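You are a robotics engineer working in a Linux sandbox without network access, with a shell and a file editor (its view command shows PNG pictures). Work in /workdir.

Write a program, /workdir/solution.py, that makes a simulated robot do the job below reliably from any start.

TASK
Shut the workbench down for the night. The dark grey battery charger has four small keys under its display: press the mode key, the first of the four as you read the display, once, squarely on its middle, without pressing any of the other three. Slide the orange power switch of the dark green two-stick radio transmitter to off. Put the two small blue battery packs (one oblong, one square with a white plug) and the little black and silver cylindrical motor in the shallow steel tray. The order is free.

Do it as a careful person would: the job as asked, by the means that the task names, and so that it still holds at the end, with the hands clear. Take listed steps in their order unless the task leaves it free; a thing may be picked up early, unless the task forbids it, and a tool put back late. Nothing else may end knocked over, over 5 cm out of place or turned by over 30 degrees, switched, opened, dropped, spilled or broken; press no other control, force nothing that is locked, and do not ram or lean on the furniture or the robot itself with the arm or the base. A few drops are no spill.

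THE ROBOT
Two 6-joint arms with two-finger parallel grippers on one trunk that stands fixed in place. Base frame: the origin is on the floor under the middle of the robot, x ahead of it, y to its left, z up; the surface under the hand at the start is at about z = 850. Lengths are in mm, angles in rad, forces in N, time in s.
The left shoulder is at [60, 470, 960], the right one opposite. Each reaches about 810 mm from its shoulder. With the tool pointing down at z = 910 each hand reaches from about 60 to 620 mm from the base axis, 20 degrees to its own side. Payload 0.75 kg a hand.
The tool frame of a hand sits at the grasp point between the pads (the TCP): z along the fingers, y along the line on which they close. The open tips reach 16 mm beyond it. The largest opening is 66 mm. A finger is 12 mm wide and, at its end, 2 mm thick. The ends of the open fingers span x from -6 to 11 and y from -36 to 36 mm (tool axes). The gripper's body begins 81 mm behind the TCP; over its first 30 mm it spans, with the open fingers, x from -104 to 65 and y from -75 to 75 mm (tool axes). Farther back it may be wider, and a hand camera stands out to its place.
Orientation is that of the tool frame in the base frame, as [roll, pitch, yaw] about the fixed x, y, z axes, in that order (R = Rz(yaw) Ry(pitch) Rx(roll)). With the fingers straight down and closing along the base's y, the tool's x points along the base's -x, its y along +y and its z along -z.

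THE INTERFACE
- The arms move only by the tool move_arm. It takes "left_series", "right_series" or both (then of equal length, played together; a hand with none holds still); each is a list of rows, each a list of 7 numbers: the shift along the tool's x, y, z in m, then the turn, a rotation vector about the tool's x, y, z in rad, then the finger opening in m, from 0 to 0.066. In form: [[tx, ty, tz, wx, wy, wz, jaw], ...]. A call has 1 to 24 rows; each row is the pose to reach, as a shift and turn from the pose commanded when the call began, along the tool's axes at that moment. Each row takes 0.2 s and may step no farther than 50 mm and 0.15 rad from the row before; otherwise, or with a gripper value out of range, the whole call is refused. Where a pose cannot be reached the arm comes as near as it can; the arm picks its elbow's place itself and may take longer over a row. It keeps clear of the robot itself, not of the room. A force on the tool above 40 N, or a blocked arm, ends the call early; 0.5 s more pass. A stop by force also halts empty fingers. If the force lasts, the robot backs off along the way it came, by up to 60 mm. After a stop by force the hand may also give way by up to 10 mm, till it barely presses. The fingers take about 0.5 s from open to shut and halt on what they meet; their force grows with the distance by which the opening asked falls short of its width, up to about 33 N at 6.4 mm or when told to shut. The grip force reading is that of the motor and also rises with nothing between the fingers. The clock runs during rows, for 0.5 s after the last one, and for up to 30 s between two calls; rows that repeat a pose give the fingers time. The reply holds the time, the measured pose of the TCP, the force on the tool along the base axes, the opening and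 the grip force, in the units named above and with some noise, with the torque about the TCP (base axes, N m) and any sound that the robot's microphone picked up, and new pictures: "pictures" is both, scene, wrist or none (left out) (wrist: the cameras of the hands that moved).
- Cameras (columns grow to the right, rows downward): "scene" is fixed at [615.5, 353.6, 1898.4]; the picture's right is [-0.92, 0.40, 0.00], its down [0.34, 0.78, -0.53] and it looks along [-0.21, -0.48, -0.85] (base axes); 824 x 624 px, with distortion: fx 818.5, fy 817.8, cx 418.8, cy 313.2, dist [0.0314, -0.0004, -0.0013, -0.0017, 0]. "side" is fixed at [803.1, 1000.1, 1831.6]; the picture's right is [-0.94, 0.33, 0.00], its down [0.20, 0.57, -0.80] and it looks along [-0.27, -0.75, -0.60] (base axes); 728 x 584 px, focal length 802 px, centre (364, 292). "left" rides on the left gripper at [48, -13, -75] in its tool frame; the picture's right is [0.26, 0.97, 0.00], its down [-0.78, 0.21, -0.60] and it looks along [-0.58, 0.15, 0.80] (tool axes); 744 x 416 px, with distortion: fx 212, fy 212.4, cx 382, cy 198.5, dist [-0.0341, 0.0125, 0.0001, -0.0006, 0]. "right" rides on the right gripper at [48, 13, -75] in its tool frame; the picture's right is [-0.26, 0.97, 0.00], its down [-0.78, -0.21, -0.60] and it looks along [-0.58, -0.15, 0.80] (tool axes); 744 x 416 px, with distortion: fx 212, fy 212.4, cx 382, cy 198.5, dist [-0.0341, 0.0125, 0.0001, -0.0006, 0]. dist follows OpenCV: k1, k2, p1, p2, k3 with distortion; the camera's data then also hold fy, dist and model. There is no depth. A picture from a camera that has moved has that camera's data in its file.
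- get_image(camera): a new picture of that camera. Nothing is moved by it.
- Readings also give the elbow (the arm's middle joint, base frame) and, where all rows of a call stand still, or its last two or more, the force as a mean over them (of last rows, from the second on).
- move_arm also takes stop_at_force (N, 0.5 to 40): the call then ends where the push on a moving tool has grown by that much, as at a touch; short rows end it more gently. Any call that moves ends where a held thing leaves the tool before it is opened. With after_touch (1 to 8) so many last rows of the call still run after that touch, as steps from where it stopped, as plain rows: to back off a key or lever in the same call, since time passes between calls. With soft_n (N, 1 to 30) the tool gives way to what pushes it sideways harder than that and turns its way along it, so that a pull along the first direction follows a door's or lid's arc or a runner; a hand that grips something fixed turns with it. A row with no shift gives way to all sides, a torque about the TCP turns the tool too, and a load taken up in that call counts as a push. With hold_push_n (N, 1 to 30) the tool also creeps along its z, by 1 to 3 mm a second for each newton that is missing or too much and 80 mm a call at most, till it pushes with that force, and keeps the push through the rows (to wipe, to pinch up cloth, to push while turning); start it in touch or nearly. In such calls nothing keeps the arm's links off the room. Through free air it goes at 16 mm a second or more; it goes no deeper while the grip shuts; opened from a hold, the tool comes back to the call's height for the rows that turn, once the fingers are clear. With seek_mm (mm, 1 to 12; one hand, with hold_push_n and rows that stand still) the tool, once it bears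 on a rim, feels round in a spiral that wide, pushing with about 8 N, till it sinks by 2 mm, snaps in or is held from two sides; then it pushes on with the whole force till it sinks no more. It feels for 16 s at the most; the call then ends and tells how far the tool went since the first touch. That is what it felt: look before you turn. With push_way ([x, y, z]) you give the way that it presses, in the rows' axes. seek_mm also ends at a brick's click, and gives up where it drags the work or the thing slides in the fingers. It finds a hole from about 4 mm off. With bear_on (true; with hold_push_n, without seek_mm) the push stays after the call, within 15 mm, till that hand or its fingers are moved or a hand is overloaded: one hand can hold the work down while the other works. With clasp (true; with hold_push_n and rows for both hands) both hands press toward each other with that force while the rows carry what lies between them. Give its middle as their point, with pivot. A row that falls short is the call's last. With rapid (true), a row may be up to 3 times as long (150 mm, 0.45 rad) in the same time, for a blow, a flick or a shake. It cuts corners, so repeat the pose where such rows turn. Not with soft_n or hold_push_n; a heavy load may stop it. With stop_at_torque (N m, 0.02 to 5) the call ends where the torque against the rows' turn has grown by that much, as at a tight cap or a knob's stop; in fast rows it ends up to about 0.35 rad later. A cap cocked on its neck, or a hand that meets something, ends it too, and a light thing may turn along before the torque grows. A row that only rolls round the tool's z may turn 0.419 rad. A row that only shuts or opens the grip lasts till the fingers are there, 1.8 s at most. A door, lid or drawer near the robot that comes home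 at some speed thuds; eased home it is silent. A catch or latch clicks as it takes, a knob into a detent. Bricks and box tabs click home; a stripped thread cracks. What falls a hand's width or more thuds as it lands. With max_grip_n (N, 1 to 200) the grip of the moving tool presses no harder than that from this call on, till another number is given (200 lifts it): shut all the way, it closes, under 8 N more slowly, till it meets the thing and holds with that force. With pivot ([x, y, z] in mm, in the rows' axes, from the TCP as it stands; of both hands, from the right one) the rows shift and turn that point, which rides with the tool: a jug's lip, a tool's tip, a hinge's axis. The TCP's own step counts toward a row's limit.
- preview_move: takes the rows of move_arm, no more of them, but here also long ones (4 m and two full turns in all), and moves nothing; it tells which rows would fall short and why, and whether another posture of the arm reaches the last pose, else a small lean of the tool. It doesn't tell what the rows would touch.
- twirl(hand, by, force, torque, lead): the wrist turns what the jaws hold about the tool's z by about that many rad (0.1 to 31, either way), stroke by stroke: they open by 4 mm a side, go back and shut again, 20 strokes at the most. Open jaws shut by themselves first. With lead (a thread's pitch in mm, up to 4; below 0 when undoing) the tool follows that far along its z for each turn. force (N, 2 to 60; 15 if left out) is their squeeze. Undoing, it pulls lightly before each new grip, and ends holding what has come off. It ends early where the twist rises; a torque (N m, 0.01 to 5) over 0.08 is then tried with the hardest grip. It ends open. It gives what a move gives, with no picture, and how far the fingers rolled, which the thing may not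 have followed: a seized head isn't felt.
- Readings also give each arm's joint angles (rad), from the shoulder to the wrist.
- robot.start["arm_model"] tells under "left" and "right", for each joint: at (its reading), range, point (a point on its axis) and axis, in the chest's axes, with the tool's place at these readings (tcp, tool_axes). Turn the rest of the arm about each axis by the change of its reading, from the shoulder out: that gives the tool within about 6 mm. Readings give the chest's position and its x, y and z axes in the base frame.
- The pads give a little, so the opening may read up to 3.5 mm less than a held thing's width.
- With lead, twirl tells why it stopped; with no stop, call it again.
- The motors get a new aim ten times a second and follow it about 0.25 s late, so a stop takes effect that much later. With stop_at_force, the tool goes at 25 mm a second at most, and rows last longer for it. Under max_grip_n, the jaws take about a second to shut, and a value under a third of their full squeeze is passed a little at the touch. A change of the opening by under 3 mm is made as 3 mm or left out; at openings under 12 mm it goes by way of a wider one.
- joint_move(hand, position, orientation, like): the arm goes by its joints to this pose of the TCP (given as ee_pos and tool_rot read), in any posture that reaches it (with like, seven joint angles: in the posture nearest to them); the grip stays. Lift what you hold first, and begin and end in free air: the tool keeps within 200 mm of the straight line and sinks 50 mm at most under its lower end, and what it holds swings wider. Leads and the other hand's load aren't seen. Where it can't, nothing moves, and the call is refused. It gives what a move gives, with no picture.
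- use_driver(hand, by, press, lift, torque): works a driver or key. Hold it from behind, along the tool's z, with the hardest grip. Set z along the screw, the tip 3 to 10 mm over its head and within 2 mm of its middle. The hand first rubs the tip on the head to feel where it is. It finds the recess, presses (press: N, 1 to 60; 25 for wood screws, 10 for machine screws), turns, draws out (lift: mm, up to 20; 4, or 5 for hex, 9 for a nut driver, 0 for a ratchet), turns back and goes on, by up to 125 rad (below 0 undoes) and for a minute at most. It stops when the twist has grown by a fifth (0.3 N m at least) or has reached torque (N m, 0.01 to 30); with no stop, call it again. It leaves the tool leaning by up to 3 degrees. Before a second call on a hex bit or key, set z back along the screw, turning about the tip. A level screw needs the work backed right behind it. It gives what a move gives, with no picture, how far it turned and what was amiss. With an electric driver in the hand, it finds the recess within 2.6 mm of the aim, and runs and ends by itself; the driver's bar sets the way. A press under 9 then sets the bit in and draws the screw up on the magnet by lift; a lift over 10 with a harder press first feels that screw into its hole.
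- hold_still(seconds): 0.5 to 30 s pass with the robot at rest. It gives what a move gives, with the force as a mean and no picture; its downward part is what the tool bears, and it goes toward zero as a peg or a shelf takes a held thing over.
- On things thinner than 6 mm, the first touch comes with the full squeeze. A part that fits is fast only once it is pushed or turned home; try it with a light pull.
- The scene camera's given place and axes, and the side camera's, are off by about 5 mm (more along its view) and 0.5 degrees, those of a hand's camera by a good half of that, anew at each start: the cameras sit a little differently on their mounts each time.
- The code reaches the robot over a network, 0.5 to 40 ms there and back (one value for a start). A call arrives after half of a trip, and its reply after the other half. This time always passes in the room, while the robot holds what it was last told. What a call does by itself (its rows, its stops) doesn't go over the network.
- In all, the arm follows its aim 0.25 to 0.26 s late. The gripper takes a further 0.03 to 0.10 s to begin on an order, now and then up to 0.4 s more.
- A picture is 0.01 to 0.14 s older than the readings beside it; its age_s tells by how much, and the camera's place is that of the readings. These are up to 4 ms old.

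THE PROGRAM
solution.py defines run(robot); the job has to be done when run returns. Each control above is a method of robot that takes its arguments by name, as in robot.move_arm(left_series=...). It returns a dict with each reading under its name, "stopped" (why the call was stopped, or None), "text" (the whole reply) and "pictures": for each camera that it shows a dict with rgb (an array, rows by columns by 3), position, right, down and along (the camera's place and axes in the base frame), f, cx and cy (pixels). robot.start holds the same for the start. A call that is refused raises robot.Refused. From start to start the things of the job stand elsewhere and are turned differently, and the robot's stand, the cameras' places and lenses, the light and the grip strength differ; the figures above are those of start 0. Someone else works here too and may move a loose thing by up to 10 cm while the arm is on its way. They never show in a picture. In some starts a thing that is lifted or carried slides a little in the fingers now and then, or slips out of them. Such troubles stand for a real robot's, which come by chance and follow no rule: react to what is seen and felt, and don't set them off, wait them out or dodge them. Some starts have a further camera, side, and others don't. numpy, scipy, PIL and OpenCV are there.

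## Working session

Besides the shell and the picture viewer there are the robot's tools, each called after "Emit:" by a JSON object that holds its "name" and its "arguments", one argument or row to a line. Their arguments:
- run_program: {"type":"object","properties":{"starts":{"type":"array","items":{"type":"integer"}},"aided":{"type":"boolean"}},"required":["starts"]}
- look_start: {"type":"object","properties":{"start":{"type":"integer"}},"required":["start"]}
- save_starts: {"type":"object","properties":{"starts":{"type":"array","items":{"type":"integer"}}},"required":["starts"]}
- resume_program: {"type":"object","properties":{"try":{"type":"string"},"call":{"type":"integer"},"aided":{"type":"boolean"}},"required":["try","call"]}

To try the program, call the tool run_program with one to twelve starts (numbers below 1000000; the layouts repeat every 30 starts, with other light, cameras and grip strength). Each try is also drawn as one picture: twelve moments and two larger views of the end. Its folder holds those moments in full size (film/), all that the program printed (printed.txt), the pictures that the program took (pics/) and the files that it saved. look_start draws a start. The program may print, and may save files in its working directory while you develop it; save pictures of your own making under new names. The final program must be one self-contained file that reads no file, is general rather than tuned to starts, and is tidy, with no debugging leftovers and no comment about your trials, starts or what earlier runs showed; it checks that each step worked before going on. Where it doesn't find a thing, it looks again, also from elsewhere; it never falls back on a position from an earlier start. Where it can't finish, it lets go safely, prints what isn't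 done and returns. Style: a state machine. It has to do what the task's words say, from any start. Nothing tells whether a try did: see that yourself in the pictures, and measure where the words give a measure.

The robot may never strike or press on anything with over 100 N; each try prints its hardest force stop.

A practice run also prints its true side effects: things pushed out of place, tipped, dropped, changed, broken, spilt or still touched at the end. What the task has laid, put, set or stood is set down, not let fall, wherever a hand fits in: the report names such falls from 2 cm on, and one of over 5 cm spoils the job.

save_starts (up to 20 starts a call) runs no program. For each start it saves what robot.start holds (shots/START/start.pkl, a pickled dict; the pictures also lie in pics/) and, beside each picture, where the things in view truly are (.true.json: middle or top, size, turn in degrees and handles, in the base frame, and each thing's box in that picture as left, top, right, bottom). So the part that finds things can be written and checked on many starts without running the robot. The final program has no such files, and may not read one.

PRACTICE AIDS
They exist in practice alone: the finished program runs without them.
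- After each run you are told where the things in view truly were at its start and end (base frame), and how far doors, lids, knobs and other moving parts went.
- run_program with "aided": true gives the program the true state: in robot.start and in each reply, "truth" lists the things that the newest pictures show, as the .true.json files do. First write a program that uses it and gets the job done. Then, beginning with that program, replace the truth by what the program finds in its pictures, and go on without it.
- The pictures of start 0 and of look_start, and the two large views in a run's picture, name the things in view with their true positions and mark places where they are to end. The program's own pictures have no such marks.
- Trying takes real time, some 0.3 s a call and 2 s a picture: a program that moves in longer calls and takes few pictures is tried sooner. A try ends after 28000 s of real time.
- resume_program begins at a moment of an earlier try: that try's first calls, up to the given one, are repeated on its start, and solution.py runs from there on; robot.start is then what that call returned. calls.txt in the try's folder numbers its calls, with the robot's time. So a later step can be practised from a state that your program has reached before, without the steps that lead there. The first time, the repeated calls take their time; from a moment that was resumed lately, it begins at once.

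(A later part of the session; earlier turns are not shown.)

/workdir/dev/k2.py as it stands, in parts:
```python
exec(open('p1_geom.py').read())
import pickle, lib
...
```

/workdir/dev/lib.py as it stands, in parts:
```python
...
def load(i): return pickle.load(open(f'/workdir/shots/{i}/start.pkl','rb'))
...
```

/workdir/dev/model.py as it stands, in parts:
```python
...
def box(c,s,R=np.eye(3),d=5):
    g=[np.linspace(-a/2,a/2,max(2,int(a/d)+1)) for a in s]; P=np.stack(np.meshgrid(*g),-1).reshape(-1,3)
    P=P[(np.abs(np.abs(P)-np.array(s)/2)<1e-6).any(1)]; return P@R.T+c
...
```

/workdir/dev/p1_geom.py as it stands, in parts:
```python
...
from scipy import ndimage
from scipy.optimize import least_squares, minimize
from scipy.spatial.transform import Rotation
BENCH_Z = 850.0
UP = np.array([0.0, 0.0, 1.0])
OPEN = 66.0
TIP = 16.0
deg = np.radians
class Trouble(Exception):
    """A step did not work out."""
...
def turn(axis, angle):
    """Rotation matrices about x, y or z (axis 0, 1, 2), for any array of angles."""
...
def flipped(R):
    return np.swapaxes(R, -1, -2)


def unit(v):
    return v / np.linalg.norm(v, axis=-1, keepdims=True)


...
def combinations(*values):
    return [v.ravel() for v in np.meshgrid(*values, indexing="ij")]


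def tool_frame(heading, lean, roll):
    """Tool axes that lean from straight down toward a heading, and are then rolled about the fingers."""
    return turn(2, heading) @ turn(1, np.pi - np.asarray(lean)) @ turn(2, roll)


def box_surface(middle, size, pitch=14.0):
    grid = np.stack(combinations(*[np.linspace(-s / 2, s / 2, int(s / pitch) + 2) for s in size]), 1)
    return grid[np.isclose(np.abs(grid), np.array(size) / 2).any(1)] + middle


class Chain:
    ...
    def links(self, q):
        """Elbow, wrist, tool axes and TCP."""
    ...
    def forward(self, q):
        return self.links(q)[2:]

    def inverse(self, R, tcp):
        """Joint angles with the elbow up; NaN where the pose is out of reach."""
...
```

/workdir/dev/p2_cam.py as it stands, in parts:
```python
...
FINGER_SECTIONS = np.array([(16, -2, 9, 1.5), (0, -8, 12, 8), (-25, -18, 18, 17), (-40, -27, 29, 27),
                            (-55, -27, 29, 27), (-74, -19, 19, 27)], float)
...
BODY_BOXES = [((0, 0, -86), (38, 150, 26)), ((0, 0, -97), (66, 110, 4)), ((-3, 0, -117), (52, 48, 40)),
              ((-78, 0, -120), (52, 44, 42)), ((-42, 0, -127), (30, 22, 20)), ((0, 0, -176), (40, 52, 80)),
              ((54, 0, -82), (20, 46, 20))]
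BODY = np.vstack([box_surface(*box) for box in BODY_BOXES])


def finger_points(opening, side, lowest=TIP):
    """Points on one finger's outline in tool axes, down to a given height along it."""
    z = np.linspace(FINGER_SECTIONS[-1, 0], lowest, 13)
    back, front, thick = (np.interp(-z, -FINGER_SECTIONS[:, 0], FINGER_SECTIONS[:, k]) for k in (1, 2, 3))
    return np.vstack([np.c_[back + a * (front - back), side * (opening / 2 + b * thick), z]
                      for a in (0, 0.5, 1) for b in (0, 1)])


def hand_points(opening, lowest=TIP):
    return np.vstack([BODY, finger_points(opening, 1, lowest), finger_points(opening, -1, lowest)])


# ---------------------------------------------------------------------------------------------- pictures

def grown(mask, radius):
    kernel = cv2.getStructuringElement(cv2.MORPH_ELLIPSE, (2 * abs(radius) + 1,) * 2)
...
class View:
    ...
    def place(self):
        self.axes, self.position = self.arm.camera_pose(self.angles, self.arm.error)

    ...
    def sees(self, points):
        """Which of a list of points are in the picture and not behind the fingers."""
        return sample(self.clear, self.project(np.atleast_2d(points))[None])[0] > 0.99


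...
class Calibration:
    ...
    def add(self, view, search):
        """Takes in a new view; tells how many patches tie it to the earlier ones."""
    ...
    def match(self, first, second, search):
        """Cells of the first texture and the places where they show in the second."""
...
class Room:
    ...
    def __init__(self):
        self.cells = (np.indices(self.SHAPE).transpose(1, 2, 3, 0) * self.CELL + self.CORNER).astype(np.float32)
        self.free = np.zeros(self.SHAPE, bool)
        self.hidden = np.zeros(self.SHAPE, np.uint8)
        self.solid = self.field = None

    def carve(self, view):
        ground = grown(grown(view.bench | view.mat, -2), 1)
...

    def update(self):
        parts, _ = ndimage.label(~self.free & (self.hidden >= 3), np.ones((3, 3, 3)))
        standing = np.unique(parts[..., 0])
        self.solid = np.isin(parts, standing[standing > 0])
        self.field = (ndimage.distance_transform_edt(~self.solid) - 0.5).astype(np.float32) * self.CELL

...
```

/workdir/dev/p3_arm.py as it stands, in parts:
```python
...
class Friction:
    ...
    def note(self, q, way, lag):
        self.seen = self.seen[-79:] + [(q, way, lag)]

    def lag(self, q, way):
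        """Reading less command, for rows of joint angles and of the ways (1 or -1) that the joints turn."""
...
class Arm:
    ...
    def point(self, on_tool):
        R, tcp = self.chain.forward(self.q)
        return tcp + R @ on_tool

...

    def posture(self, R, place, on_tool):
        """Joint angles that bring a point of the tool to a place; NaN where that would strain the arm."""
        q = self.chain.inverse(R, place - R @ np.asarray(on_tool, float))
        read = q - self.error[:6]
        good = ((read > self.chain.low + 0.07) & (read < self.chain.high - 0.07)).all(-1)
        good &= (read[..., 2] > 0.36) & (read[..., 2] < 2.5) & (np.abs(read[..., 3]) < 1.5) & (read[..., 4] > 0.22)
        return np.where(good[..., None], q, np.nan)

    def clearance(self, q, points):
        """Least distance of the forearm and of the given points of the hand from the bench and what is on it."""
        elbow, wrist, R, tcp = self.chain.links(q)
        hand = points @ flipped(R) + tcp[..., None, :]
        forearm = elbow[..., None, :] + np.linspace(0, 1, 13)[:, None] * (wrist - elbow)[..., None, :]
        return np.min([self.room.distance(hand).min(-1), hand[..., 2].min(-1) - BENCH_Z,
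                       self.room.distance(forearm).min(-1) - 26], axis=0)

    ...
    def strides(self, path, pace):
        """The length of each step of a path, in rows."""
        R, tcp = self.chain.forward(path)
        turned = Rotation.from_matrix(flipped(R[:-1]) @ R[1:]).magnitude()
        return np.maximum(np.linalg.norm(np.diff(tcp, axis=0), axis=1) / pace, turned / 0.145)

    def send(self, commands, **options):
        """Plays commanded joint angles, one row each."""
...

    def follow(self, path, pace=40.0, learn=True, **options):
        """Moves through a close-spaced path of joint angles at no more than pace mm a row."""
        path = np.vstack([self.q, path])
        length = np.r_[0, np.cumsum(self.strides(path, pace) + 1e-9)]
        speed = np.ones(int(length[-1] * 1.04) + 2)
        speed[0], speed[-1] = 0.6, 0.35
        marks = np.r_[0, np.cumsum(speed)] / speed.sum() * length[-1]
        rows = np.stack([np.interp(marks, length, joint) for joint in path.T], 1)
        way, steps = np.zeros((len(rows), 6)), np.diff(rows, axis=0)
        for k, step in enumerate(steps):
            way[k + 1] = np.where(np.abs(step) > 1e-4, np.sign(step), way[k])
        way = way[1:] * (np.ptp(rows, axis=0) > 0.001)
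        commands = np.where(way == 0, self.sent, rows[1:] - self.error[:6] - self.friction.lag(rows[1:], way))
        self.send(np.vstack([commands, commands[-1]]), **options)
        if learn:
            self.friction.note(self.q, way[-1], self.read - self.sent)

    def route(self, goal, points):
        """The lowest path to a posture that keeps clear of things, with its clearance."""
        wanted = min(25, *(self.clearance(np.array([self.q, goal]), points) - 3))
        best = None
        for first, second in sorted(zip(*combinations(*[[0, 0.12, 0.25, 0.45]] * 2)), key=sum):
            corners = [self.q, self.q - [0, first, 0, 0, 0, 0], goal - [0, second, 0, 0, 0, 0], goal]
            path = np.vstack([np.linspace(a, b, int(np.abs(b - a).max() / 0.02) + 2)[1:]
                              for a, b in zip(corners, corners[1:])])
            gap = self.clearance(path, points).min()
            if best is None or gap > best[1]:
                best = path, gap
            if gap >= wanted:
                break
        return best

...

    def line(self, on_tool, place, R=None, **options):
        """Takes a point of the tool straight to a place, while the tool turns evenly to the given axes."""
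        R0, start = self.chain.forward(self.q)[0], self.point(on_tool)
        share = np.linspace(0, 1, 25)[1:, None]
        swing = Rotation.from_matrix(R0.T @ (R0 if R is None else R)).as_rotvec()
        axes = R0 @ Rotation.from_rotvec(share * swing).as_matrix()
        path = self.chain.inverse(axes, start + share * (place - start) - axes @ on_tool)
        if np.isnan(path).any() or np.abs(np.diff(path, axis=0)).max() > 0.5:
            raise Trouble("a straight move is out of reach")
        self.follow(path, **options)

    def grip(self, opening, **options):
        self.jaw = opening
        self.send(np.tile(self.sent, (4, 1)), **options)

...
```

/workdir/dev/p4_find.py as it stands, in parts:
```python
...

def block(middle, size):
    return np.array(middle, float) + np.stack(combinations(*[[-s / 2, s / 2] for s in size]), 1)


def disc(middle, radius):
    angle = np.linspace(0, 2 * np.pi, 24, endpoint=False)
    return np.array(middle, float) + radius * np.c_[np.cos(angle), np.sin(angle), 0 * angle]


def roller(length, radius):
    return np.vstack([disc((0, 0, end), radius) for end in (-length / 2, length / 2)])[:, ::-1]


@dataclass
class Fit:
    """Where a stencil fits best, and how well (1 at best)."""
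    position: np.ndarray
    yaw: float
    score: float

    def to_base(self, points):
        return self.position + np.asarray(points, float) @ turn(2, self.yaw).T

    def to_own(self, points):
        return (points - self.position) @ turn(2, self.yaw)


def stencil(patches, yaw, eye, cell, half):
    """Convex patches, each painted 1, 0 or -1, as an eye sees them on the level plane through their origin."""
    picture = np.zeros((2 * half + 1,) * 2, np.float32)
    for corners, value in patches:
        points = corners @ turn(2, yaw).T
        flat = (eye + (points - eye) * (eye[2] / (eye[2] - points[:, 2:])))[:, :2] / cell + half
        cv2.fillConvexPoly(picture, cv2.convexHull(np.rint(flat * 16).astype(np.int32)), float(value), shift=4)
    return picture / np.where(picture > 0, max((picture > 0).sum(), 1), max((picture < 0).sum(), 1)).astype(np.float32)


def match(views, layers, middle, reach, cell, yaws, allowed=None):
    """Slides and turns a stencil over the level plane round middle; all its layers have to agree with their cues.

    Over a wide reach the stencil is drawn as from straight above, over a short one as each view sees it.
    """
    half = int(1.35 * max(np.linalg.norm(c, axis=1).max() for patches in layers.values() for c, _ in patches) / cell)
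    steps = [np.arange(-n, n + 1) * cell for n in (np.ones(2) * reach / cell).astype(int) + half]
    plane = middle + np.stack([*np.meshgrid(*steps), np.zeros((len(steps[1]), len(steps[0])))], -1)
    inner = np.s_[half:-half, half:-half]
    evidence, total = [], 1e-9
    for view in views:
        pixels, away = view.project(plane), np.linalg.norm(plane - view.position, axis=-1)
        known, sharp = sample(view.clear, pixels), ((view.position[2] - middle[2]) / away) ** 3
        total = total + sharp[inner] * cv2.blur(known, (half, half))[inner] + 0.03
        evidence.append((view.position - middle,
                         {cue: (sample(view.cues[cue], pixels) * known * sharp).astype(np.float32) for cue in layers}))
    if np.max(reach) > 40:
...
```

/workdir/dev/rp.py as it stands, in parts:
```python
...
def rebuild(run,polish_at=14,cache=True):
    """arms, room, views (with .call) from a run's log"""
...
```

View /workdir/dev/out/z.png

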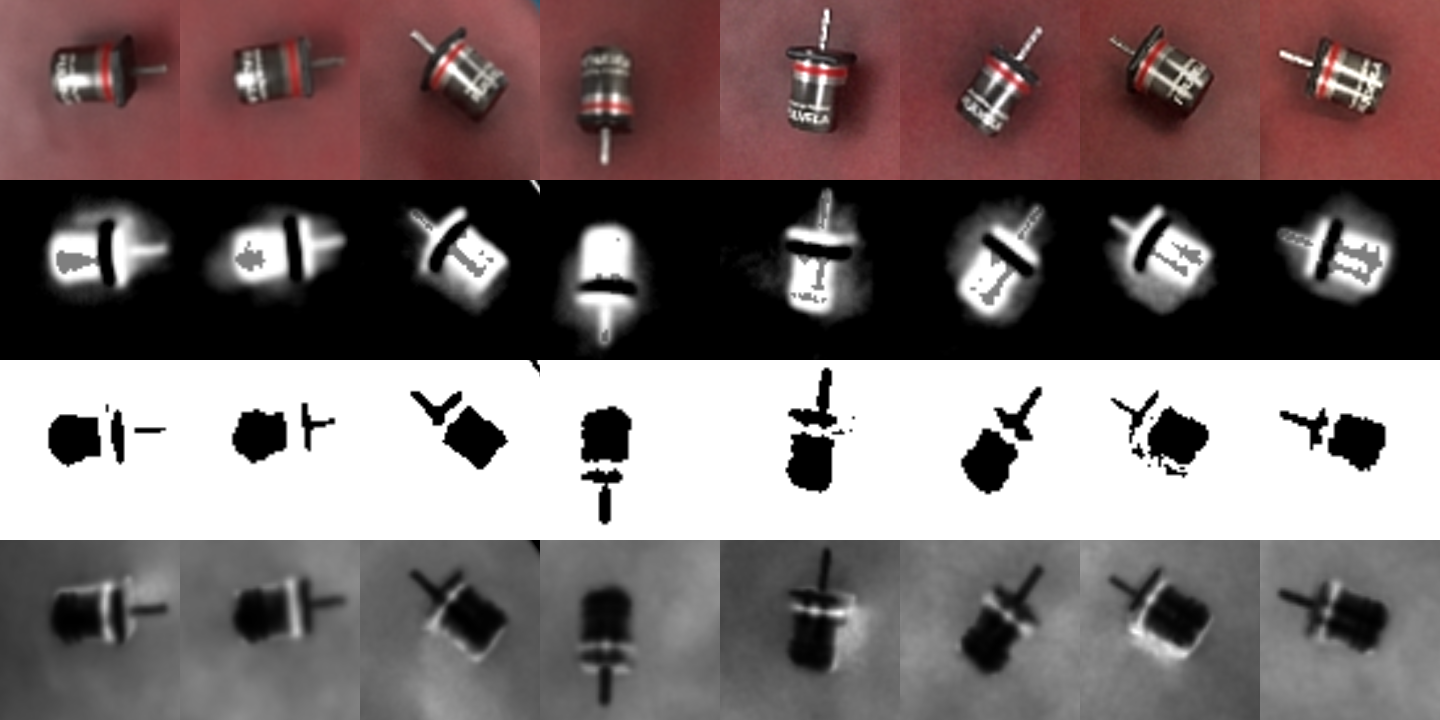

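```bash
cd /workdir/dev; python3 - <<'EOF'
s=open('p4_find.py').read()
a=s.index("@dataclass\nclass Shape")
s=s[:a]+'''@dataclass
class Shape:
    """A thing's looks and the boxes that it fills, round a point at the given height over the bench."""
    height: float
    layers: dict
    least: float
    boxes: tuple = ()
    grips: tuple = ()
    from_afar: dict = None
    cell: float = 0.5
    step: float = deg(15)

    def search(self, views, middle, reach, allowed=None):
        """The likeliest place in a wide area."""
        return match(views, self.from_afar or self.layers, np.r_[middle[:2], BENCH_Z + self.height], reach, 1.5,
                     np.arange(0, 2 * np.pi, self.step), allowed)

    def settle(self, views, fit, any_way=True):
        """The exact place near a rough one."""
        yaws = np.arange(0, 2 * np.pi, self.step) if any_way else fit.yaw + self.step * np.arange(-2, 3)
        fit = match(views, self.layers, fit.position, 14, 2 * self.cell, yaws)
        return match(views, self.layers, fit.position, 4, self.cell, fit.yaw + self.step * np.linspace(-0.8, 0.8, 13))


def outline(middle, size, band=4):
    return [(block(middle, np.add(size, (2 * band, 2 * band, 0))), -1), (block(middle, size), 1)]


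def on_panel(u, v, rise=0.0):
    """Points of the charger's sloping panel: u along the keys and v up the slope from the mode key's middle."""
    u, v, rise = np.broadcast_arrays(u, v, rise)
    return np.stack([v, -u, rise], -1) @ turn(1, -PANEL_SLOPE).T


def panel_patch(left, right, low, high):
    return on_panel([left, right, right, left], [low, low, high, high])


def key_square(number, half):
    return panel_patch(KEY_PITCH * number - half, KEY_PITCH * number + half, -half, half)


def key_frames(*numbers):
    """The lines printed round the charger's keys: red for the mode key, green for the last one."""
    return [(key_square(n, half), value) for half, value in ((10.4, -1), (8.4, 1), (7.1, -1), (5, 0)) for n in numbers]


PANEL_SLOPE, KEY_PITCH, KEY_RISE = deg(25.7), 18.1, 2.7
CHARGER = Shape(
    32.5, {"red print": key_frames(0), "green print": key_frames(3), "print": key_frames(0, 1, 2, 3)}, 0.06,
    from_afar={"red print": [(panel_patch(-18, 45, -10, 18), -1), (key_square(0, 8.5), 1)],
               "green print": [(panel_patch(9, 72, -10, 18), -1), (key_square(3, 8.5), 1)],
               "print": [(panel_patch(-22, 76, -12, 18), -1), (panel_patch(-9, 63, -13, 18), 1)],
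               "grey": [(panel_patch(-30, 80, -12, 24), 1)],
               "ground": [(block((-42, -27, -30), (16, 100, 0)), 1)]},
    cell=0.25, step=deg(6))

# The transmitter's origin lies midway between its sticks; the switch slides along x, and is off far from them.
SWITCH_ON, SWITCH_OFF, KNOB_SIZE = -28.5, -38.5, np.array([9.0, 12.0, 7.0])
KNOB = Shape(42, {"orange": outline((0, 0, 0), KNOB_SIZE, 3)}, 0.5, cell=0.25)
TRANSMITTER_FACE = {
    "pale": [(disc((0, y, 0), radius), value)
             for y in (-46.5, 46.5) for radius, value in ((33, -1), (28, 1), (22, -1), (12, 0))],
    "orange": outline((-33, 0, 3), (20, 12, 0), 14)}
TRANSMITTER = Shape(
    38.5, TRANSMITTER_FACE, 0.3,
    boxes=(((-18, 0, -19), (150, 172, 38)), ((70, 0, -15), (32, 96, 20)),
           ((0, -46.5, 18), (12, 12, 36)), ((0, 46.5, 18), (12, 12, 36))),
    from_afar={**TRANSMITTER_FACE, "ground": [(block((-18, 0, 0), (190, 210, 0)), 1), (block((-18, 0, 0), (146, 168, 0)), -1)]},
    step=deg(6))

TRAY_INSIDE, TRAY_FLOOR, TRAY_RIM = np.array([121.0, 76.0]), 2.0, 20.0
TRAY = Shape(
    10, {"steel": [(block((0, 0, 0), (140, 96, 20)), -1),
                   (np.vstack([block((0, 0, 10), (128, 84, 0)), block((0, 0, -10), (123, 78, 0))]), 1),
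                   (block((0, 0, 0), (100, 56, 0)), 0)]}, 0.45,
    boxes=(*(((x, 0, 0), (4, 84, 20)) for x in (-62.5, 62.5)), *(((0, y, 0), (129, 4, 20)) for y in (-40, 40))),
    cell=0.75, step=deg(6))

# A grip is the direction in which the fingers close, the least and the greatest width there, and a cost.
MOTOR_RING = [(block((0, 0, 6.5), (21, 9, 0)), -1), (block((6, 0, 6.5), (4.5, 9, 0)), 0), (block((6, 0, 6.5), (2, 9, 0)), 1)]
ITEMS = {
    "square pack": Shape(
        5.5, {"blue": outline((0, 0, 0), (29.5, 20.5, 11))}, 0.45,
        boxes=(((0, 0, 0), (30, 21, 11)), ((0, 0, 2), (18, 41, 6))),
        grips=((0, 29.5, 30, 0), (np.pi / 2, 20, 41, 30))),
    "oblong pack": Shape(
        5, {"blue": outline((1.2, 0, 0), (35.5, 23, 10)) + [(block((4, 0, 5), (25, 19, 0)), 0)]}, 0.45,
        boxes=(((0, 0, 0), (38, 23, 10)),),
        grips=((np.pi / 2, 23, 23, 0), (0, 38, 38, 8))),
    "motor": Shape(
        7.5, {"metal": [(roller(-15, 23, 11.5), -1), (roller(-10.5, 10.5, 7.5), 1), (roller(10, 20, 1.2), 1),
                        (block((6, 0, 4), (4.5, 15, 6)), 0)], "red": MOTOR_RING}, 0.35,
        boxes=(((0, 0, 0), (21, 15, 15)), ((15, 0, 0), (10, 3, 3))),
        grips=((np.pi / 2, 14, 16, 0), (0, 20, 41, 40)),
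        from_afar={"metal": [(roller(-14.5, 14.5, 11.5), -1), (roller(-10.5, 10.5, 7.5), 1)],
                   "ground": [(roller(-22, 22, 17), 1), (roller(-13.5, 13.5, 10), 0)]}),
}
MOTOR_ON_STEEL = Shape(9.5, {"red": MOTOR_RING, "steel": [(block((6, 0, 3), (18, 24, 0)), 1)]}, 0.3,
                       boxes=(((6, 0, 0), (34, 15, 15)),))


def spot(shapes, views, middle, reach, allowed, doubt=1.0):
    """Finds those of the named shapes that lie in an area, each at a place of its own."""
    found, sought = {}, dict(shapes)

    def vacant(places):
        taken = [np.linalg.norm((places - fit.position)[..., :2], axis=-1) < 18 for fit in found.values()]
        return allowed(places) & ~np.any(taken, axis=0)

    while sought:
        fits = {name: shape.settle(views, shape.search(views, middle, reach, vacant)) for name, shape in sought.items()}
        name = max(fits, key=lambda n: fits[n].score)
        if fits[name].score >= doubt * sought.pop(name).least and vacant(fits[name].position):
            found[name] = fits[name]
    return found
'''
s=s.replace('''def roller(length, radius):
    return np.vstack([disc((0, 0, end), radius) for end in (-length / 2, length / 2)])[:, ::-1]''','''def roller(start, end, radius):
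    """A cylinder that lies along x."""
    return np.vstack([disc((0, 0, x), radius) for x in (start, end)])[:, ::-1]''')
open('p4_find.py','w').write(s)

s=open('p2_cam.py').read()
a=s.index("    def update(self):")
s=s[:a]+'''    def note(self, name, fit, boxes):
        """Puts a recognised thing's own boxes in the place of its rough hull."""
        self.things[name] = fit, np.array(boxes, float)
        low, high = (extreme(np.vstack([block(*box) for box in boxes]), axis=0) for extreme in (np.min, np.max))
        top = high[2] + (high - low)[:2].min()
        own = fit.to_own(self.cells)
        self.free |= ((own > low - 12) & (own < np.r_[high[:2], top] + 12)).all(-1)

    def open_cone(self, apex, toward):
        """Frees the space over a spot that was seen from a certain place."""
        along = (self.cells - apex) @ unit(toward - apex)
        self.free |= (along > -10) & (((self.cells - apex) ** 2).sum(-1) - along ** 2 < 38 ** 2)

    def update(self):
        parts, _ = ndimage.label(~self.free & (self.hidden >= 3), np.ones((3, 3, 3)))
        standing = np.unique(parts[..., 0])
        self.solid = np.isin(parts, standing[standing > 0])
        depth = np.where(self.solid, 0.5 - ndimage.distance_transform_cdt(self.solid),
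                         ndimage.distance_transform_edt(~self.solid) - 0.5)
        self.field = depth.astype(np.float32) * self.CELL

    def distance(self, points, ignore=None):
        """How far points are from the nearest thing; before the first look, from the height the hands start at."""
        if self.field is None:
            return points[..., 2] - self.CEILING
        flat = points.reshape(-1, 3)
        index = (flat - self.CORNER) / self.CELL
        inside = np.clip(index, 0, np.array(self.SHAPE) - 1)
        gap = ndimage.map_coordinates(self.field, inside.T, order=1)
        beyond = np.linalg.norm(index - inside, axis=-1) * self.CELL
        gap = np.where(beyond > 0, np.hypot(np.maximum(gap, 0), beyond), gap)
        low = np.flatnonzero(flat[:, 2] < BENCH_Z + 110)
        for name, (fit, boxes) in self.things.items():
            if name != ignore:
                near = low[np.abs(flat[low, :2] - fit.position[:2]).max(1, initial=0) < boxes[:, 1].max() / 2 + 70]
                out = np.abs(fit.to_own(flat[near])[:, None] - boxes[:, 0]) - boxes[:, 1] / 2
                signed = np.linalg.norm(np.maximum(out, 0), axis=-1) + np.minimum(out.max(-1), 0)
                gap[near] = np.minimum(gap[near], signed.min(1))
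        return gap.reshape(points.shape[:-1])
'''
s=s.replace("        self.solid = self.field = None\n","        self.solid = self.field = None\n        self.things = {}\n")
s=s.replace('''def finger_points(opening, side, lowest=TIP):
    """Points on one finger's outline in tool axes, down to a given height along it."""
    z = np.linspace(FINGER_SECTIONS[-1, 0], lowest, 13)''','''def finger_points(opening, side, z=np.linspace(-74, TIP, 13)):
    """Points on one finger's outline in tool axes.""" ''').replace('""" \n','"""\n')
s=s.replace('''def hand_points(opening, lowest=TIP):
    return np.vstack([BODY, finger_points(opening, 1, lowest), finger_points(opening, -1, lowest)])''','''def hand_points(opening, lowest=TIP):
    """Points on the whole hand, down to a given height along the fingers."""
    return np.vstack([BODY, *(finger_points(opening, side, np.linspace(-74, lowest, 7)) for side in (1, -1))])


def tip_points(opening):
    return np.vstack([finger_points(opening, side, np.linspace(-20, TIP, 7)) for side in (1, -1)])''')
s=s.replace("BODY = np.vstack([box_surface(*box) for box in BODY_BOXES])","BODY = np.vstack([box_surface(*box, pitch=20) for box in BODY_BOXES])\nPAD = np.array([3.4, 0, TIP])")
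open('p2_cam.py','w').write(s)
s=open('p1_geom.py').read()
s=s.replace("def box_surface(middle, size, pitch=14.0):","def box_surface(middle, size, pitch):")
s=s.replace('''def box_surface(''','''def block(middle, size):
    """The corners of a box."""
    return np.array(middle, float) + np.stack(combinations(*[[-s / 2, s / 2] for s in size]), 1)


def box_surface(''').replace("from scipy.optimize import least_squares, minimize","from scipy.optimize import least_squares")
open('p1_geom.py','w').write(s)
s=open('p4_find.py').read()
s=s.replace('''def block(middle, size):
    return np.array(middle, float) + np.stack(combinations(*[[-s / 2, s / 2] for s in size]), 1)


''','')
open('p4_find.py','w').write(s)

s=open('p3_arm.py').read()
a=s.index("    def follow("); b=s.index("    def route(")
s=s[:a]+'''    def commands(self, path, pace):
        """Rows for a close-spaced path of joint angles, at most pace mm apart, and the way each joint turns last."""
        path = np.vstack([self.q, path])
        length = np.r_[0, np.cumsum(self.strides(path, pace) + 1e-9)]
        speed = np.ones(int(length[-1] * 1.04) + 2)
        speed[0], speed[-1] = 0.6, 0.35
        marks = np.r_[0, np.cumsum(speed)] / speed.sum() * length[-1]
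        rows = np.stack([np.interp(marks, length, joint) for joint in path.T], 1)
        way = np.zeros_like(rows)
        for k, step in enumerate(np.diff(rows, axis=0)):
            way[k + 1] = np.where(np.abs(step) > 1e-4, np.sign(step), way[k])
        way = way[1:] * (np.ptp(rows, axis=0) > 0.001)
        return np.where(way == 0, self.sent, rows[1:] - self.error[:6] - self.friction.lag(rows[1:], way)), way[-1]

    def follow(self, path, pace=40.0, free=True, **options):
        """Moves along a path; a move that ends in free air teaches the friction model."""
        commands, way = self.commands(path, pace)
        self.send(np.vstack([commands, commands[-1]]), **options)
        if free:
            self.friction.note(self.q, way, self.read - self.sent)

'''+s[b:]
a=s.index("    def line("); b=s.index("    def grip(")
s=s[:a]+'''    def straight(self, R, tcp):
        """The path on which the TCP goes straight to a place while the tool turns evenly to the given axes."""
        R0, start = self.chain.forward(self.q)
        share = np.linspace(0, 1, 25)[1:, None]
        axes = R0 @ Rotation.from_rotvec(share * Rotation.from_matrix(R0.T @ R).as_rotvec()).as_matrix()
        path = self.chain.inverse(axes, start + share * (tcp - start))
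        if np.isnan(path).any() or np.abs(np.diff(path, axis=0)).max() > 0.5:
            raise Trouble("a straight move is out of reach")
        return path

    def line(self, R, tcp, pace, **options):
        self.follow(self.straight(R, tcp), pace, **options)

    def home_in(self, R, tcp, tolerance, pace=10.0, tries=3, **options):
        """Goes straight to a pose, and corrects till the fingertips are within the tolerance."""
        for _ in range(tries):
            self.line(R, tcp, pace, **options)
            miss = np.linalg.norm(self.point(PAD) - tcp - R @ PAD)
            if miss < tolerance:
                break
        return miss

    def shift(self, by, pace=20.0, **options):
        R, tcp = self.chain.forward(self.q)
        self.line(R, tcp + by, pace, **options)

'''+s[b:]
s=s.replace('''    def clearance(self, q, points):''','''    def clearance(self, q, points, ignore=None):''').replace("self.room.distance(hand).min(-1)","self.room.distance(hand, ignore).min(-1)")
s=s.replace('''    def posture(self, R, place, on_tool):
        """Joint angles that bring a point of the tool to a place; NaN where that would strain the arm."""
        q = self.chain.inverse(R, place - R @ np.asarray(on_tool, float))''','''    def posture(self, R, tcp):
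        """Joint angles for poses of the tool; NaN where the arm would be strained."""
        q = self.chain.inverse(R, tcp)''')
open('p3_arm.py','w').write(s)
EOF
cat > p5_plan.py <<'EOF'


# ---------------------------------------------------------------------------------------------- planning

SIGHT = unit(np.array([-0.36, 0.0, 1.0]))
HOVER, CARRY = 50.0, TRAY_RIM + 10


def short_of(wanted, have):
    return np.maximum(0, wanted - have)


def strain(q):
    """A cost for nearly stretched elbows, where friction shows as a large force."""
    return 60 * short_of(0.55, q[..., 2])


def reachable(*postures):
    return np.flatnonzero(~np.isnan(sum(postures)).any(-1))


def plan_look(arm, point, distance, way):
    """The cheapest safe posture from which the hand camera sees a point along a certain way, and its cost."""
    heading, lean, roll, farther = combinations(deg(np.arange(-90, 91, 18)), deg(np.arange(0, 61, 12)),
                                                deg(np.arange(-180, 180, 20)), [1, 1.25, 1.6])
    R = tool_frame(heading, lean, roll)
    q = arm.posture(R, point - R @ arm.seat - (distance * farther)[:, None] * (R @ SIGHT))
    k = reachable(q)
    if not k.size:
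        return None, np.inf
    gap = arm.clearance(q[k], hand_points(OPEN)[::2])
    cost = (np.degrees(np.arccos(np.clip(R[k] @ SIGHT @ unit(way), -1, 1))) + 40 * (farther[k] - 1) + strain(q[k])
            + 4 * np.abs(q[k] - arm.q).max(1) + 2 * short_of(35, gap) + np.where(gap < 18, np.inf, 0))
    return q[k[cost.argmin()]], cost.min()


@dataclass
class Grasp:
    """A pose in which the fingers stand on either side of an item; load and middle are the item in tool axes."""
    arm: Arm
    name: str
    R: np.ndarray
    tcp: np.ndarray
    widths: tuple
    opening: float
    load: np.ndarray
    middle: np.ndarray
    cost: float


def plan_grasps(arm, name, fit):
    """The ways in which an arm can take an item, the best first."""
    shape, grasps = ITEMS[name], []
    surface = fit.to_base(np.vstack([box_surface(*box, pitch=7) for box in shape.boxes]))
    flip, lean, tilt = combinations([0, np.pi], deg(np.arange(-36, 37, 6)), deg([-10, 0, 10]))
    for (direction, least, most, dislike), spare in ((grip, spare) for grip in shape.grips for spare in (16, 8)):
        R = turn(2, fit.yaw + direction + flip - np.pi / 2) @ turn(0, tilt) @ turn(1, np.pi - lean)
        tips, tcp = tip_points(most + spare), fit.position - R @ PAD
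        lowest = (tips @ flipped(R))[..., 2].min(1) + tcp[:, 2]
        tcp = tcp + R[..., 2] * ((fit.position[2] - shape.height + 1.5 - lowest) / R[:, 2, 2])[:, None]
        stages = [arm.posture(R, tcp + by) for by in (0, -HOVER * R[..., 2], CARRY * UP)]
        k = reachable(*stages)
        if not k.size:
            continue
        body = np.min([arm.clearance(q[k], hand_points(most + spare, -25), name) for q in stages], axis=0)
        fingers = arm.room.distance(tips @ flipped(R[k]) + tcp[k, None], name).min(1)
        cost = (dislike + (16 - spare) + 0.3 * np.degrees(np.abs(lean[k])) + 1.2 * np.degrees(np.abs(tilt[k]))
                + 2 * short_of(20, body) + 6 * short_of(4, fingers) + strain(stages[2][k])
                + 3 * np.abs(stages[1][k] - arm.q).max(1))
        grasps += [Grasp(arm, name, R[i], tcp[i], (least, most), most + spare, (surface - tcp[i]) @ R[i],
                         (fit.position - tcp[i]) @ R[i], c) for i, c in zip(k[body > 0], cost[body > 0])]
    return sorted(grasps, key=lambda grasp: grasp.cost)


@dataclass
class Delivery:
    """The path that carries an item to above a free place in the tray, and the pose in which it is let go."""
    path: np.ndarray
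    R: np.ndarray
    tcp: np.ndarray
    cost: float


def plan_delivery(grasp, R0, tcp0, tray):
    """From a pose at carrying height to the best place in the tray, with the item kept level; None if there is none."""
    arm, room = grasp.arm, grasp.arm.room
    spin, u, v = combinations(deg(np.arange(-180, 181, 15)), np.arange(-44, 45, 8.0), np.arange(-24, 25, 8.0))
    R = turn(2, spin) @ R0
    tcp = tray.to_base(np.c_[u, v, 0 * u]) - R @ grasp.middle
    tcp[:, 2] = grasp.tcp[2] + TRAY_FLOOR
    down, above = arm.posture(R, tcp), arm.posture(R, tcp + CARRY * UP)
    k = reachable(down, above)
    if not k.size:
        return None
    low = np.vstack([grasp.load[::2], tip_points(grasp.widths[1] + 8)[::3]])
    margin = room.distance(low @ flipped(R[k]) + tcp[k, None], grasp.name).min(1)
    cost = 4 * short_of(8, margin) + 0.15 * (44 - np.abs(u[k])) + 2 * np.abs(spin[k]) + strain(above[k])
    for i, c in sorted(zip(k[margin > 0], cost[margin > 0]), key=lambda pair: pair[1])[:60:2]:
        body = arm.clearance(down[i], hand_points(grasp.opening, -25), grasp.name)
        path = plan_carry(grasp, R0, tcp0, spin[i], tcp[i] + (CARRY - TRAY_FLOOR) * UP) if body > 8 else None
        if path is not None:
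            return Delivery(path, R[i], tcp[i], c)
    return None


def plan_carry(grasp, R0, tcp0, spin, tcp1):
    """A level path for a held item: straight if that is clear, else round or, at last, over what is in the way."""
    arm = grasp.arm
    share = np.linspace(0, 1, 30)[:, None]
    R = turn(2, share[:, 0] * spin) @ R0
    start, end = tcp0 + R0 @ grasp.middle, tcp1 + R[-1] @ grasp.middle
    aside = np.cross(UP, unit(end - start + [1e-6, 0, 0]))
    for swerve, rise in ((0, 0), (35, 0), (-35, 0), (70, 0), (-70, 0), (110, 0), (-110, 0), (0, 18)):
        bow = np.sin(np.pi * share) ** 0.7 * (swerve * aside + rise * UP)
        path = arm.posture(R, start + share * (end - start) + bow - R @ grasp.middle)
        if np.isnan(path).any() or np.abs(np.diff(path, axis=0)).max() > 0.6:
            continue
        gaps = np.minimum(arm.clearance(path, hand_points(grasp.widths[1], -25), grasp.name) - 7,
                          arm.clearance(path, np.vstack([grasp.load, tip_points(grasp.widths[1])]), grasp.name))
        if gaps.min() > min(7, gaps[0] - 1):
            return path
    return None


def plan_fetch(arms, name, fit, tray):
    """The grasp that makes taking an item and setting it in the tray easiest; None if there is none."""
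    best, lowest = None, np.inf
    for arm in arms:
        failed = set()
        for grasp in plan_grasps(arm, name, fit)[:80]:
            slant = tuple(np.round(grasp.R[2], 2))
            if grasp.cost >= lowest or slant in failed:
                continue
            delivery = plan_delivery(grasp, grasp.R, grasp.tcp + CARRY * UP, tray)
            if delivery is None:
                failed.add(slant)
            elif grasp.cost + delivery.cost < lowest:
                best, lowest = grasp, grasp.cost + delivery.cost
                if delivery.cost < 14:
                    break
    return best


def plan_slide(arm, radio, knob):
    """Tool axes, and the places of the TCP before and after the closed fingertips have pushed the switch off."""
    lean, tilt, flip = combinations(deg(np.arange(-12, 25, 4)), deg(np.arange(-24, 25, 4)), [0, np.pi])
    R = turn(2, radio.yaw) @ turn(0, tilt) @ tool_frame(0, lean, flip)
    edge = np.where(flip[:, None] == 0, [9.0, 0, TIP], [-2.0, 0, TIP])
    start, end = (radio.to_base([x + KNOB_SIZE[0] / 2, knob[1], 0]) + (2 + 11 * short_of(0, -np.sin(lean)))[:, None] * UP * 0 + 2.5 * UP
                  - np.einsum("nij,nj->ni", R, edge) for x in (knob[0] + 6, SWITCH_OFF))
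    stages = [arm.posture(R, tcp) for tcp in (start, end, start + HOVER * UP)]
    k = reachable(*stages)
    if not k.size:
        return None, np.inf
    body = np.min([arm.clearance(q[k], hand_points(0, -20)) for q in stages], axis=0)
    cost = np.degrees(np.abs(lean[k]) + 0.6 * np.abs(tilt[k])) + 4 * flip[k] + 3 * short_of(18, body) + strain(stages[2][k])
    i = k[cost.argmin()]
    return (R[i], start[i], end[i]), cost.min()


def press_pose(R, panel):
    """The place of the TCP at which the fingertips' end edge lies on the middle of the mode key."""
    normal = panel.to_base(on_panel(0, 0, 1)) - panel.position
    lower_side = -np.sign(R[..., 1] @ normal)
    return panel.to_base(on_panel(0, 0, KEY_RISE)) - R @ PAD - R[..., 1] * lower_side[..., None], normal


def plan_press(arm, panel):
    """Tool axes that meet the key as squarely as reach and surroundings allow, with the tips' edge flat on it."""
    normal = panel.to_base(on_panel(0, 0, 1)) - panel.position
    heading, lean, flip = combinations(panel.yaw + deg(np.arange(-60, 61, 3)), deg(np.arange(20, 66, 1.5)), [1, -1])
    fingers = tool_frame(heading, lean, 0)[..., 2]
    edge = unit(np.cross(fingers, normal) + 1e-9) * flip[:, None]
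    R = np.stack([edge, np.cross(fingers, edge), fingers], -1)
    tcp = press_pose(R, panel)[0]
    stages = [arm.posture(R, tcp + 12 * out * normal - back * fingers) for out, back in ((0, 0), (1, 0), (1, 25), (1, 55))]
    k = reachable(*stages)
    if not k.size:
        return None, np.inf
    gap = np.min([arm.clearance(q[k], hand_points(0, -30)) for q in stages], axis=0)
    cost = np.degrees(np.arccos(-fingers[k] @ normal)) + 1.5 * short_of(16, gap) + strain(stages[0][k])
    return R[k[cost.argmin()]], cost.min()
EOF
python3 - <<'EOF'
s=open('/workdir/dev/p5_plan.py').read()
s=s.replace(''' + (2 + 11 * short_of(0, -np.sin(lean)))[:, None] * UP * 0 + 2.5 * UP
                  - np.einsum("nij,nj->ni", R, edge) for x in (knob[0] + 6, SWITCH_OFF))''',''' + 2.5 * UP - np.einsum("nij,nj->ni", R, edge)
                  for x in (knob[0] + 6, SWITCH_OFF))''')
open('/workdir/dev/p5_plan.py','w').write(s)
EOF
cat > m7.py <<'EOF'
from rp import *
import model
from scipy.spatial import cKDTree
NM={'square pack':'flat battery pack','oblong pack':'small battery pack','motor':'brushless motor','tray':'steel parts tray','tx':'radio power switch','charger':'charger mode key'}
for run in sys.argv[1:]:
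    arms,room,V,TT,log,ST=rebuild(run); S=V[:14]; t=time.time()
    for v in S: room.carve(v)
    F=spot({'tray':TRAY,'tx':TRANSMITTER},S,np.array([410,-100]),(190,480),lambda p:True,0.5)
    F.update(spot(ITEMS,S,np.array([410,-100]),(190,480),lambda p:True,0.3)); SH=dict(ITEMS,tray=TRAY,tx=TRANSMITTER)
    print(run,'%.1fs'%(time.time()-t))
    for n,f in F.items():
        P=np.array(TT[NM[n]]['centre'])+([28,0,0] if n=='tx' else 0); near=sorted([v for v in V if v.sees(P)[0]],key=lambda v:np.linalg.norm(v.position-P))[:2]
        h=[SH[n].settle([v],f) for v in near]
        print('  %-11s %.2f'%(n,f.score),(f.position-P)[:2],'%.0f |'%np.degrees(f.yaw),*['%.2f %s %.0f'%(k.score,(k.position-P)[:2],np.degrees(k.yaw)) for k in h],TT[NM[n]].get('yaw'))
        room.note(n,h[0],SH[n].boxes); F[n]=h[0]
    K=np.array(TT['charger mode key']['centre']); f=CHARGER.search(S,np.array([700,-100]),(160,480)); good=[]
    for v in V:
        if v.sees(K)[0] and np.linalg.norm(v.position-K)<330:
            g=CHARGER.settle([v],f,False); good.append((g.score,v,g))
    print('  charger',*['%.2f'%g[0] for g in good]); panel=max(good,key=lambda g:g[0])[2]
    for s_,v,g in good:
        if s_>0.06: room.open_cone(panel.position,v.position)
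    for v in V[14:]: room.carve(v)
    room.update(); A=arms['right']; t=time.time(); R,c=plan_press(A,panel); tcp,n=press_pose(R,panel); q=A.posture(R,tcp)
    tree=cKDTree(np.vstack(model.CAR)+panel.position)
    def true_gap(q):
        e,w,R,p=A.chain.links(q); H=hand_points(0,-30)@R.T+p; return tree.query(H)[0].min(),tree.query(np.linspace(e,w,30))[0].min()-26,H[:,2].min()-853
    print('  press cost %.0f off normal %.0f'%(c,np.degrees(np.arccos(-R[:,2]@n))),np.degrees(q),'map gap %.0f'%A.clearance(q,hand_points(0,-30)),'model',np.array(true_gap(q)),np.array(true_gap(A.posture(R,tcp+12*n-55*R[:,2]))),'%.1fs'%(time.time()-t))
    for n in ITEMS:
        t=time.time(); g=plan_fetch(list(arms.values()),n,F[n],F['tray'])
        if g is None: print('  ',n,'NONE'); continue
        d=plan_delivery(g,g.R,g.tcp+CARRY*UP,F['tray']); mid=d.tcp+d.R@g.middle
        print('  ',n,g.arm.side,'cost %.0f %.0f'%(g.cost,d.cost),g.R[2],g.opening,F['tray'].to_own(mid),'%.1fs'%(time.time()-t))
        X=d.R@g.R.T; room.things[n]=(Fit(mid,F[n].yaw+np.arctan2(X[1,0],X[0,0]),1),room.things[n][1])
    print('  slide',[round(plan_slide(a,F['tx'],np.array([-28.5,0,3]))[1]) if np.isfinite(plan_slide(a,F['tx'],np.array([-28.5,0,3]))[1]) else None for a in arms.values()])
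EOF
python3 m7.py 006_start0 006_start2 006_start9 006_start19
```

```text
006_start0 21.9s
  tray        0.71 [ 1.2 -4.8] 88 | 0.66 [-0.2 -4.8] 89 0.73 [ 0.5 -5.5] 89 -90.0
  tx          0.35 [ 4.5 -4.5] -1 | 0.57 [ 4.5 -5. ] -1 0.51 [ 4.5 -4.5] -1 None
  square pack 0.67 [ 3.5 -5. ] 84 | 0.77 [ 3.  -4.5] 81 0.72 [ 2.5 -4.5] 81 83.0
  oblong pack 0.63 [ 1.5 -5. ] 214 | 0.83 [ 2. -4.] 214 0.81 [ 1.5 -5. ] 212 -146.0
  motor       0.47 [-1. -7.] 223 | 0.71 [-1.5 -4.5] 174 0.77 [-1.5 -4.5] 176 85.0
  charger 0.08 0.15 0.21
  press cost 53 off normal 40 [ 29.1 -17.9  31.6 -64.4  38.3   0.4] map gap 7 model [11.6 51.7  4. ] [16.1 90.4 39.3] 0.1s
   square pack right cost 3 4 [-0.  0. -1.] 46 [-20.   -8.   -2.5] 0.4s
   oblong pack right cost 26 2 [-0.1  0.2 -1. ] 39 [28. -0. -3.] 0.4s
   motor right cost 6 26 [-0.1  0.  -1. ] 32 [-44.   16.   -0.5] 11.2s
  slide [45, 0]
006_start2 21.0s
  tray        0.71 [ 7.2 -0.2] 91 | 0.63 [5.  1.2] 90 0.70 [5.8 0.5] 90 -90.0
  tx          0.42 [5.  1.5] 0 | 0.56 [4.5 1.5] 0 0.52 [5. 2.] 1 None
  square pack 0.71 [ 4.  -4.5] 161 | 0.78 [ 3.5 -4.5] 159 0.80 [ 3.5 -4. ] 159 -21.0
  oblong pack 0.66 [6.  0.5] 32 | 0.61 [5.5 0.5] 32 0.83 [5.5 1. ] 30 31.0
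  motor       0.44 [8. 3.] 88 | 0.60 [10.  -0.5] 30 0.66 [11.5 -2. ] 17 15.0
  charger 0.12 0.16 0.20
  press cost 52 off normal 23 [ 19.4 -23.1  33.  -15.2  33.1 -69.9] map gap -4 model [ 0.9 25.6 35.5] [ 2.7 65.3 82.7] 0.2s
   square pack right cost 12 3 [ 0.2  0.  -1. ] 46 [-28.    0.   -2.5] 0.4s
   oblong pack right cost 27 3 [ 0.6  0.2 -0.8] 39 [36.  8. -3.] 0.3s
   motor NONE
  slide [17, 15]
006_start9 21.9s
  tray        0.72 [-0.2 -1.8] 90 | 0.70 [-1.  -2.5] 90 0.78 [-0.2 -1.8] 90 -90.0
  tx          0.30 [-0.5 -2. ] 1 | 0.46 [-0.5 -2. ] 1 0.54 [ 0.  -0.5] 1 None
  oblong pack 0.70 [-0.5 -1.5] 304 | 0.81 [-0.5 -1.5] 302 0.84 [-0.5 -1.5] 304 -57.0
  square pack 0.67 [-0.5  3. ] 4 | 0.80 [-1.   3.5] 4 0.78 [-0.5  3.5] 6 -176.0
  motor       0.51 [-7.5  0. ] 206 | 0.64 [-7.5  0.5] 210 0.66 [-6.  1.] 207 -155.0
  charger 0.11 0.12
  press cost 53 off normal 38 [ 29.4 -17.7  30.2 -60.5  38.4  -3.3] map gap 9 model [ 8.6 48.1  6.9] [14.2 87.1 43.6] 0.1s
   square pack right cost 5 2 [-0.  0. -1.] 46 [-28.    0.   -2.5] 0.5s
   oblong pack right cost 5 4 [-0.  0. -1.] 39 [28.  8. -3.] 0.4s
   motor right cost 7 28 [-0.2  0.  -1. ] 32 [  4.  -24.   -0.5] 5.2s
  slide [None, 0]
006_start19 22.1s
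  tray        0.76 [2.8 2. ] 91 | 0.68 [3.5 2.8] 90 0.70 [2.  5.8] 91 -90.0
  tx          0.35 [2.5 2.5] 0 | 0.46 [2.5 2.5] 0 0.50 [2.5 2.5] 0 None
  oblong pack 0.68 [1.5 2. ] 169 | 0.78 [2.  1.5] 169 0.85 [1. 1.] 169 169.0
  square pack 0.66 [ 1. -3.] 165 | 0.77 [ 0.5 -3.5] 167 0.77 [ 0.5 -4. ] 165 -15.0
  motor       0.50 [7.5 0. ] 24 | 0.68 [3. 3.] 101 0.62 [ 4.  -4.5] 282 11.0
  charger 0.11 0.10
  press cost 64 off normal 36 [ 18.4 -23.8  38.4 -54.9  41.7   6.1] map gap -2 model [10.2 93.  20.3] [ 24.5 134.6  61.8] 0.2s
   square pack right cost 21 2 [ 0.2  0.2 -1. ] 46 [-28.    8.   -2.5] 0.5s
   oblong pack right cost 30 1 [ 0.4  0.2 -0.9] 39 [36. -0. -3.] 0.4s
   motor right cost 3 24 [-0.  0. -1.] 32 [  4.  -16.   -0.5] 7.3s
  slide [None, 0]
```

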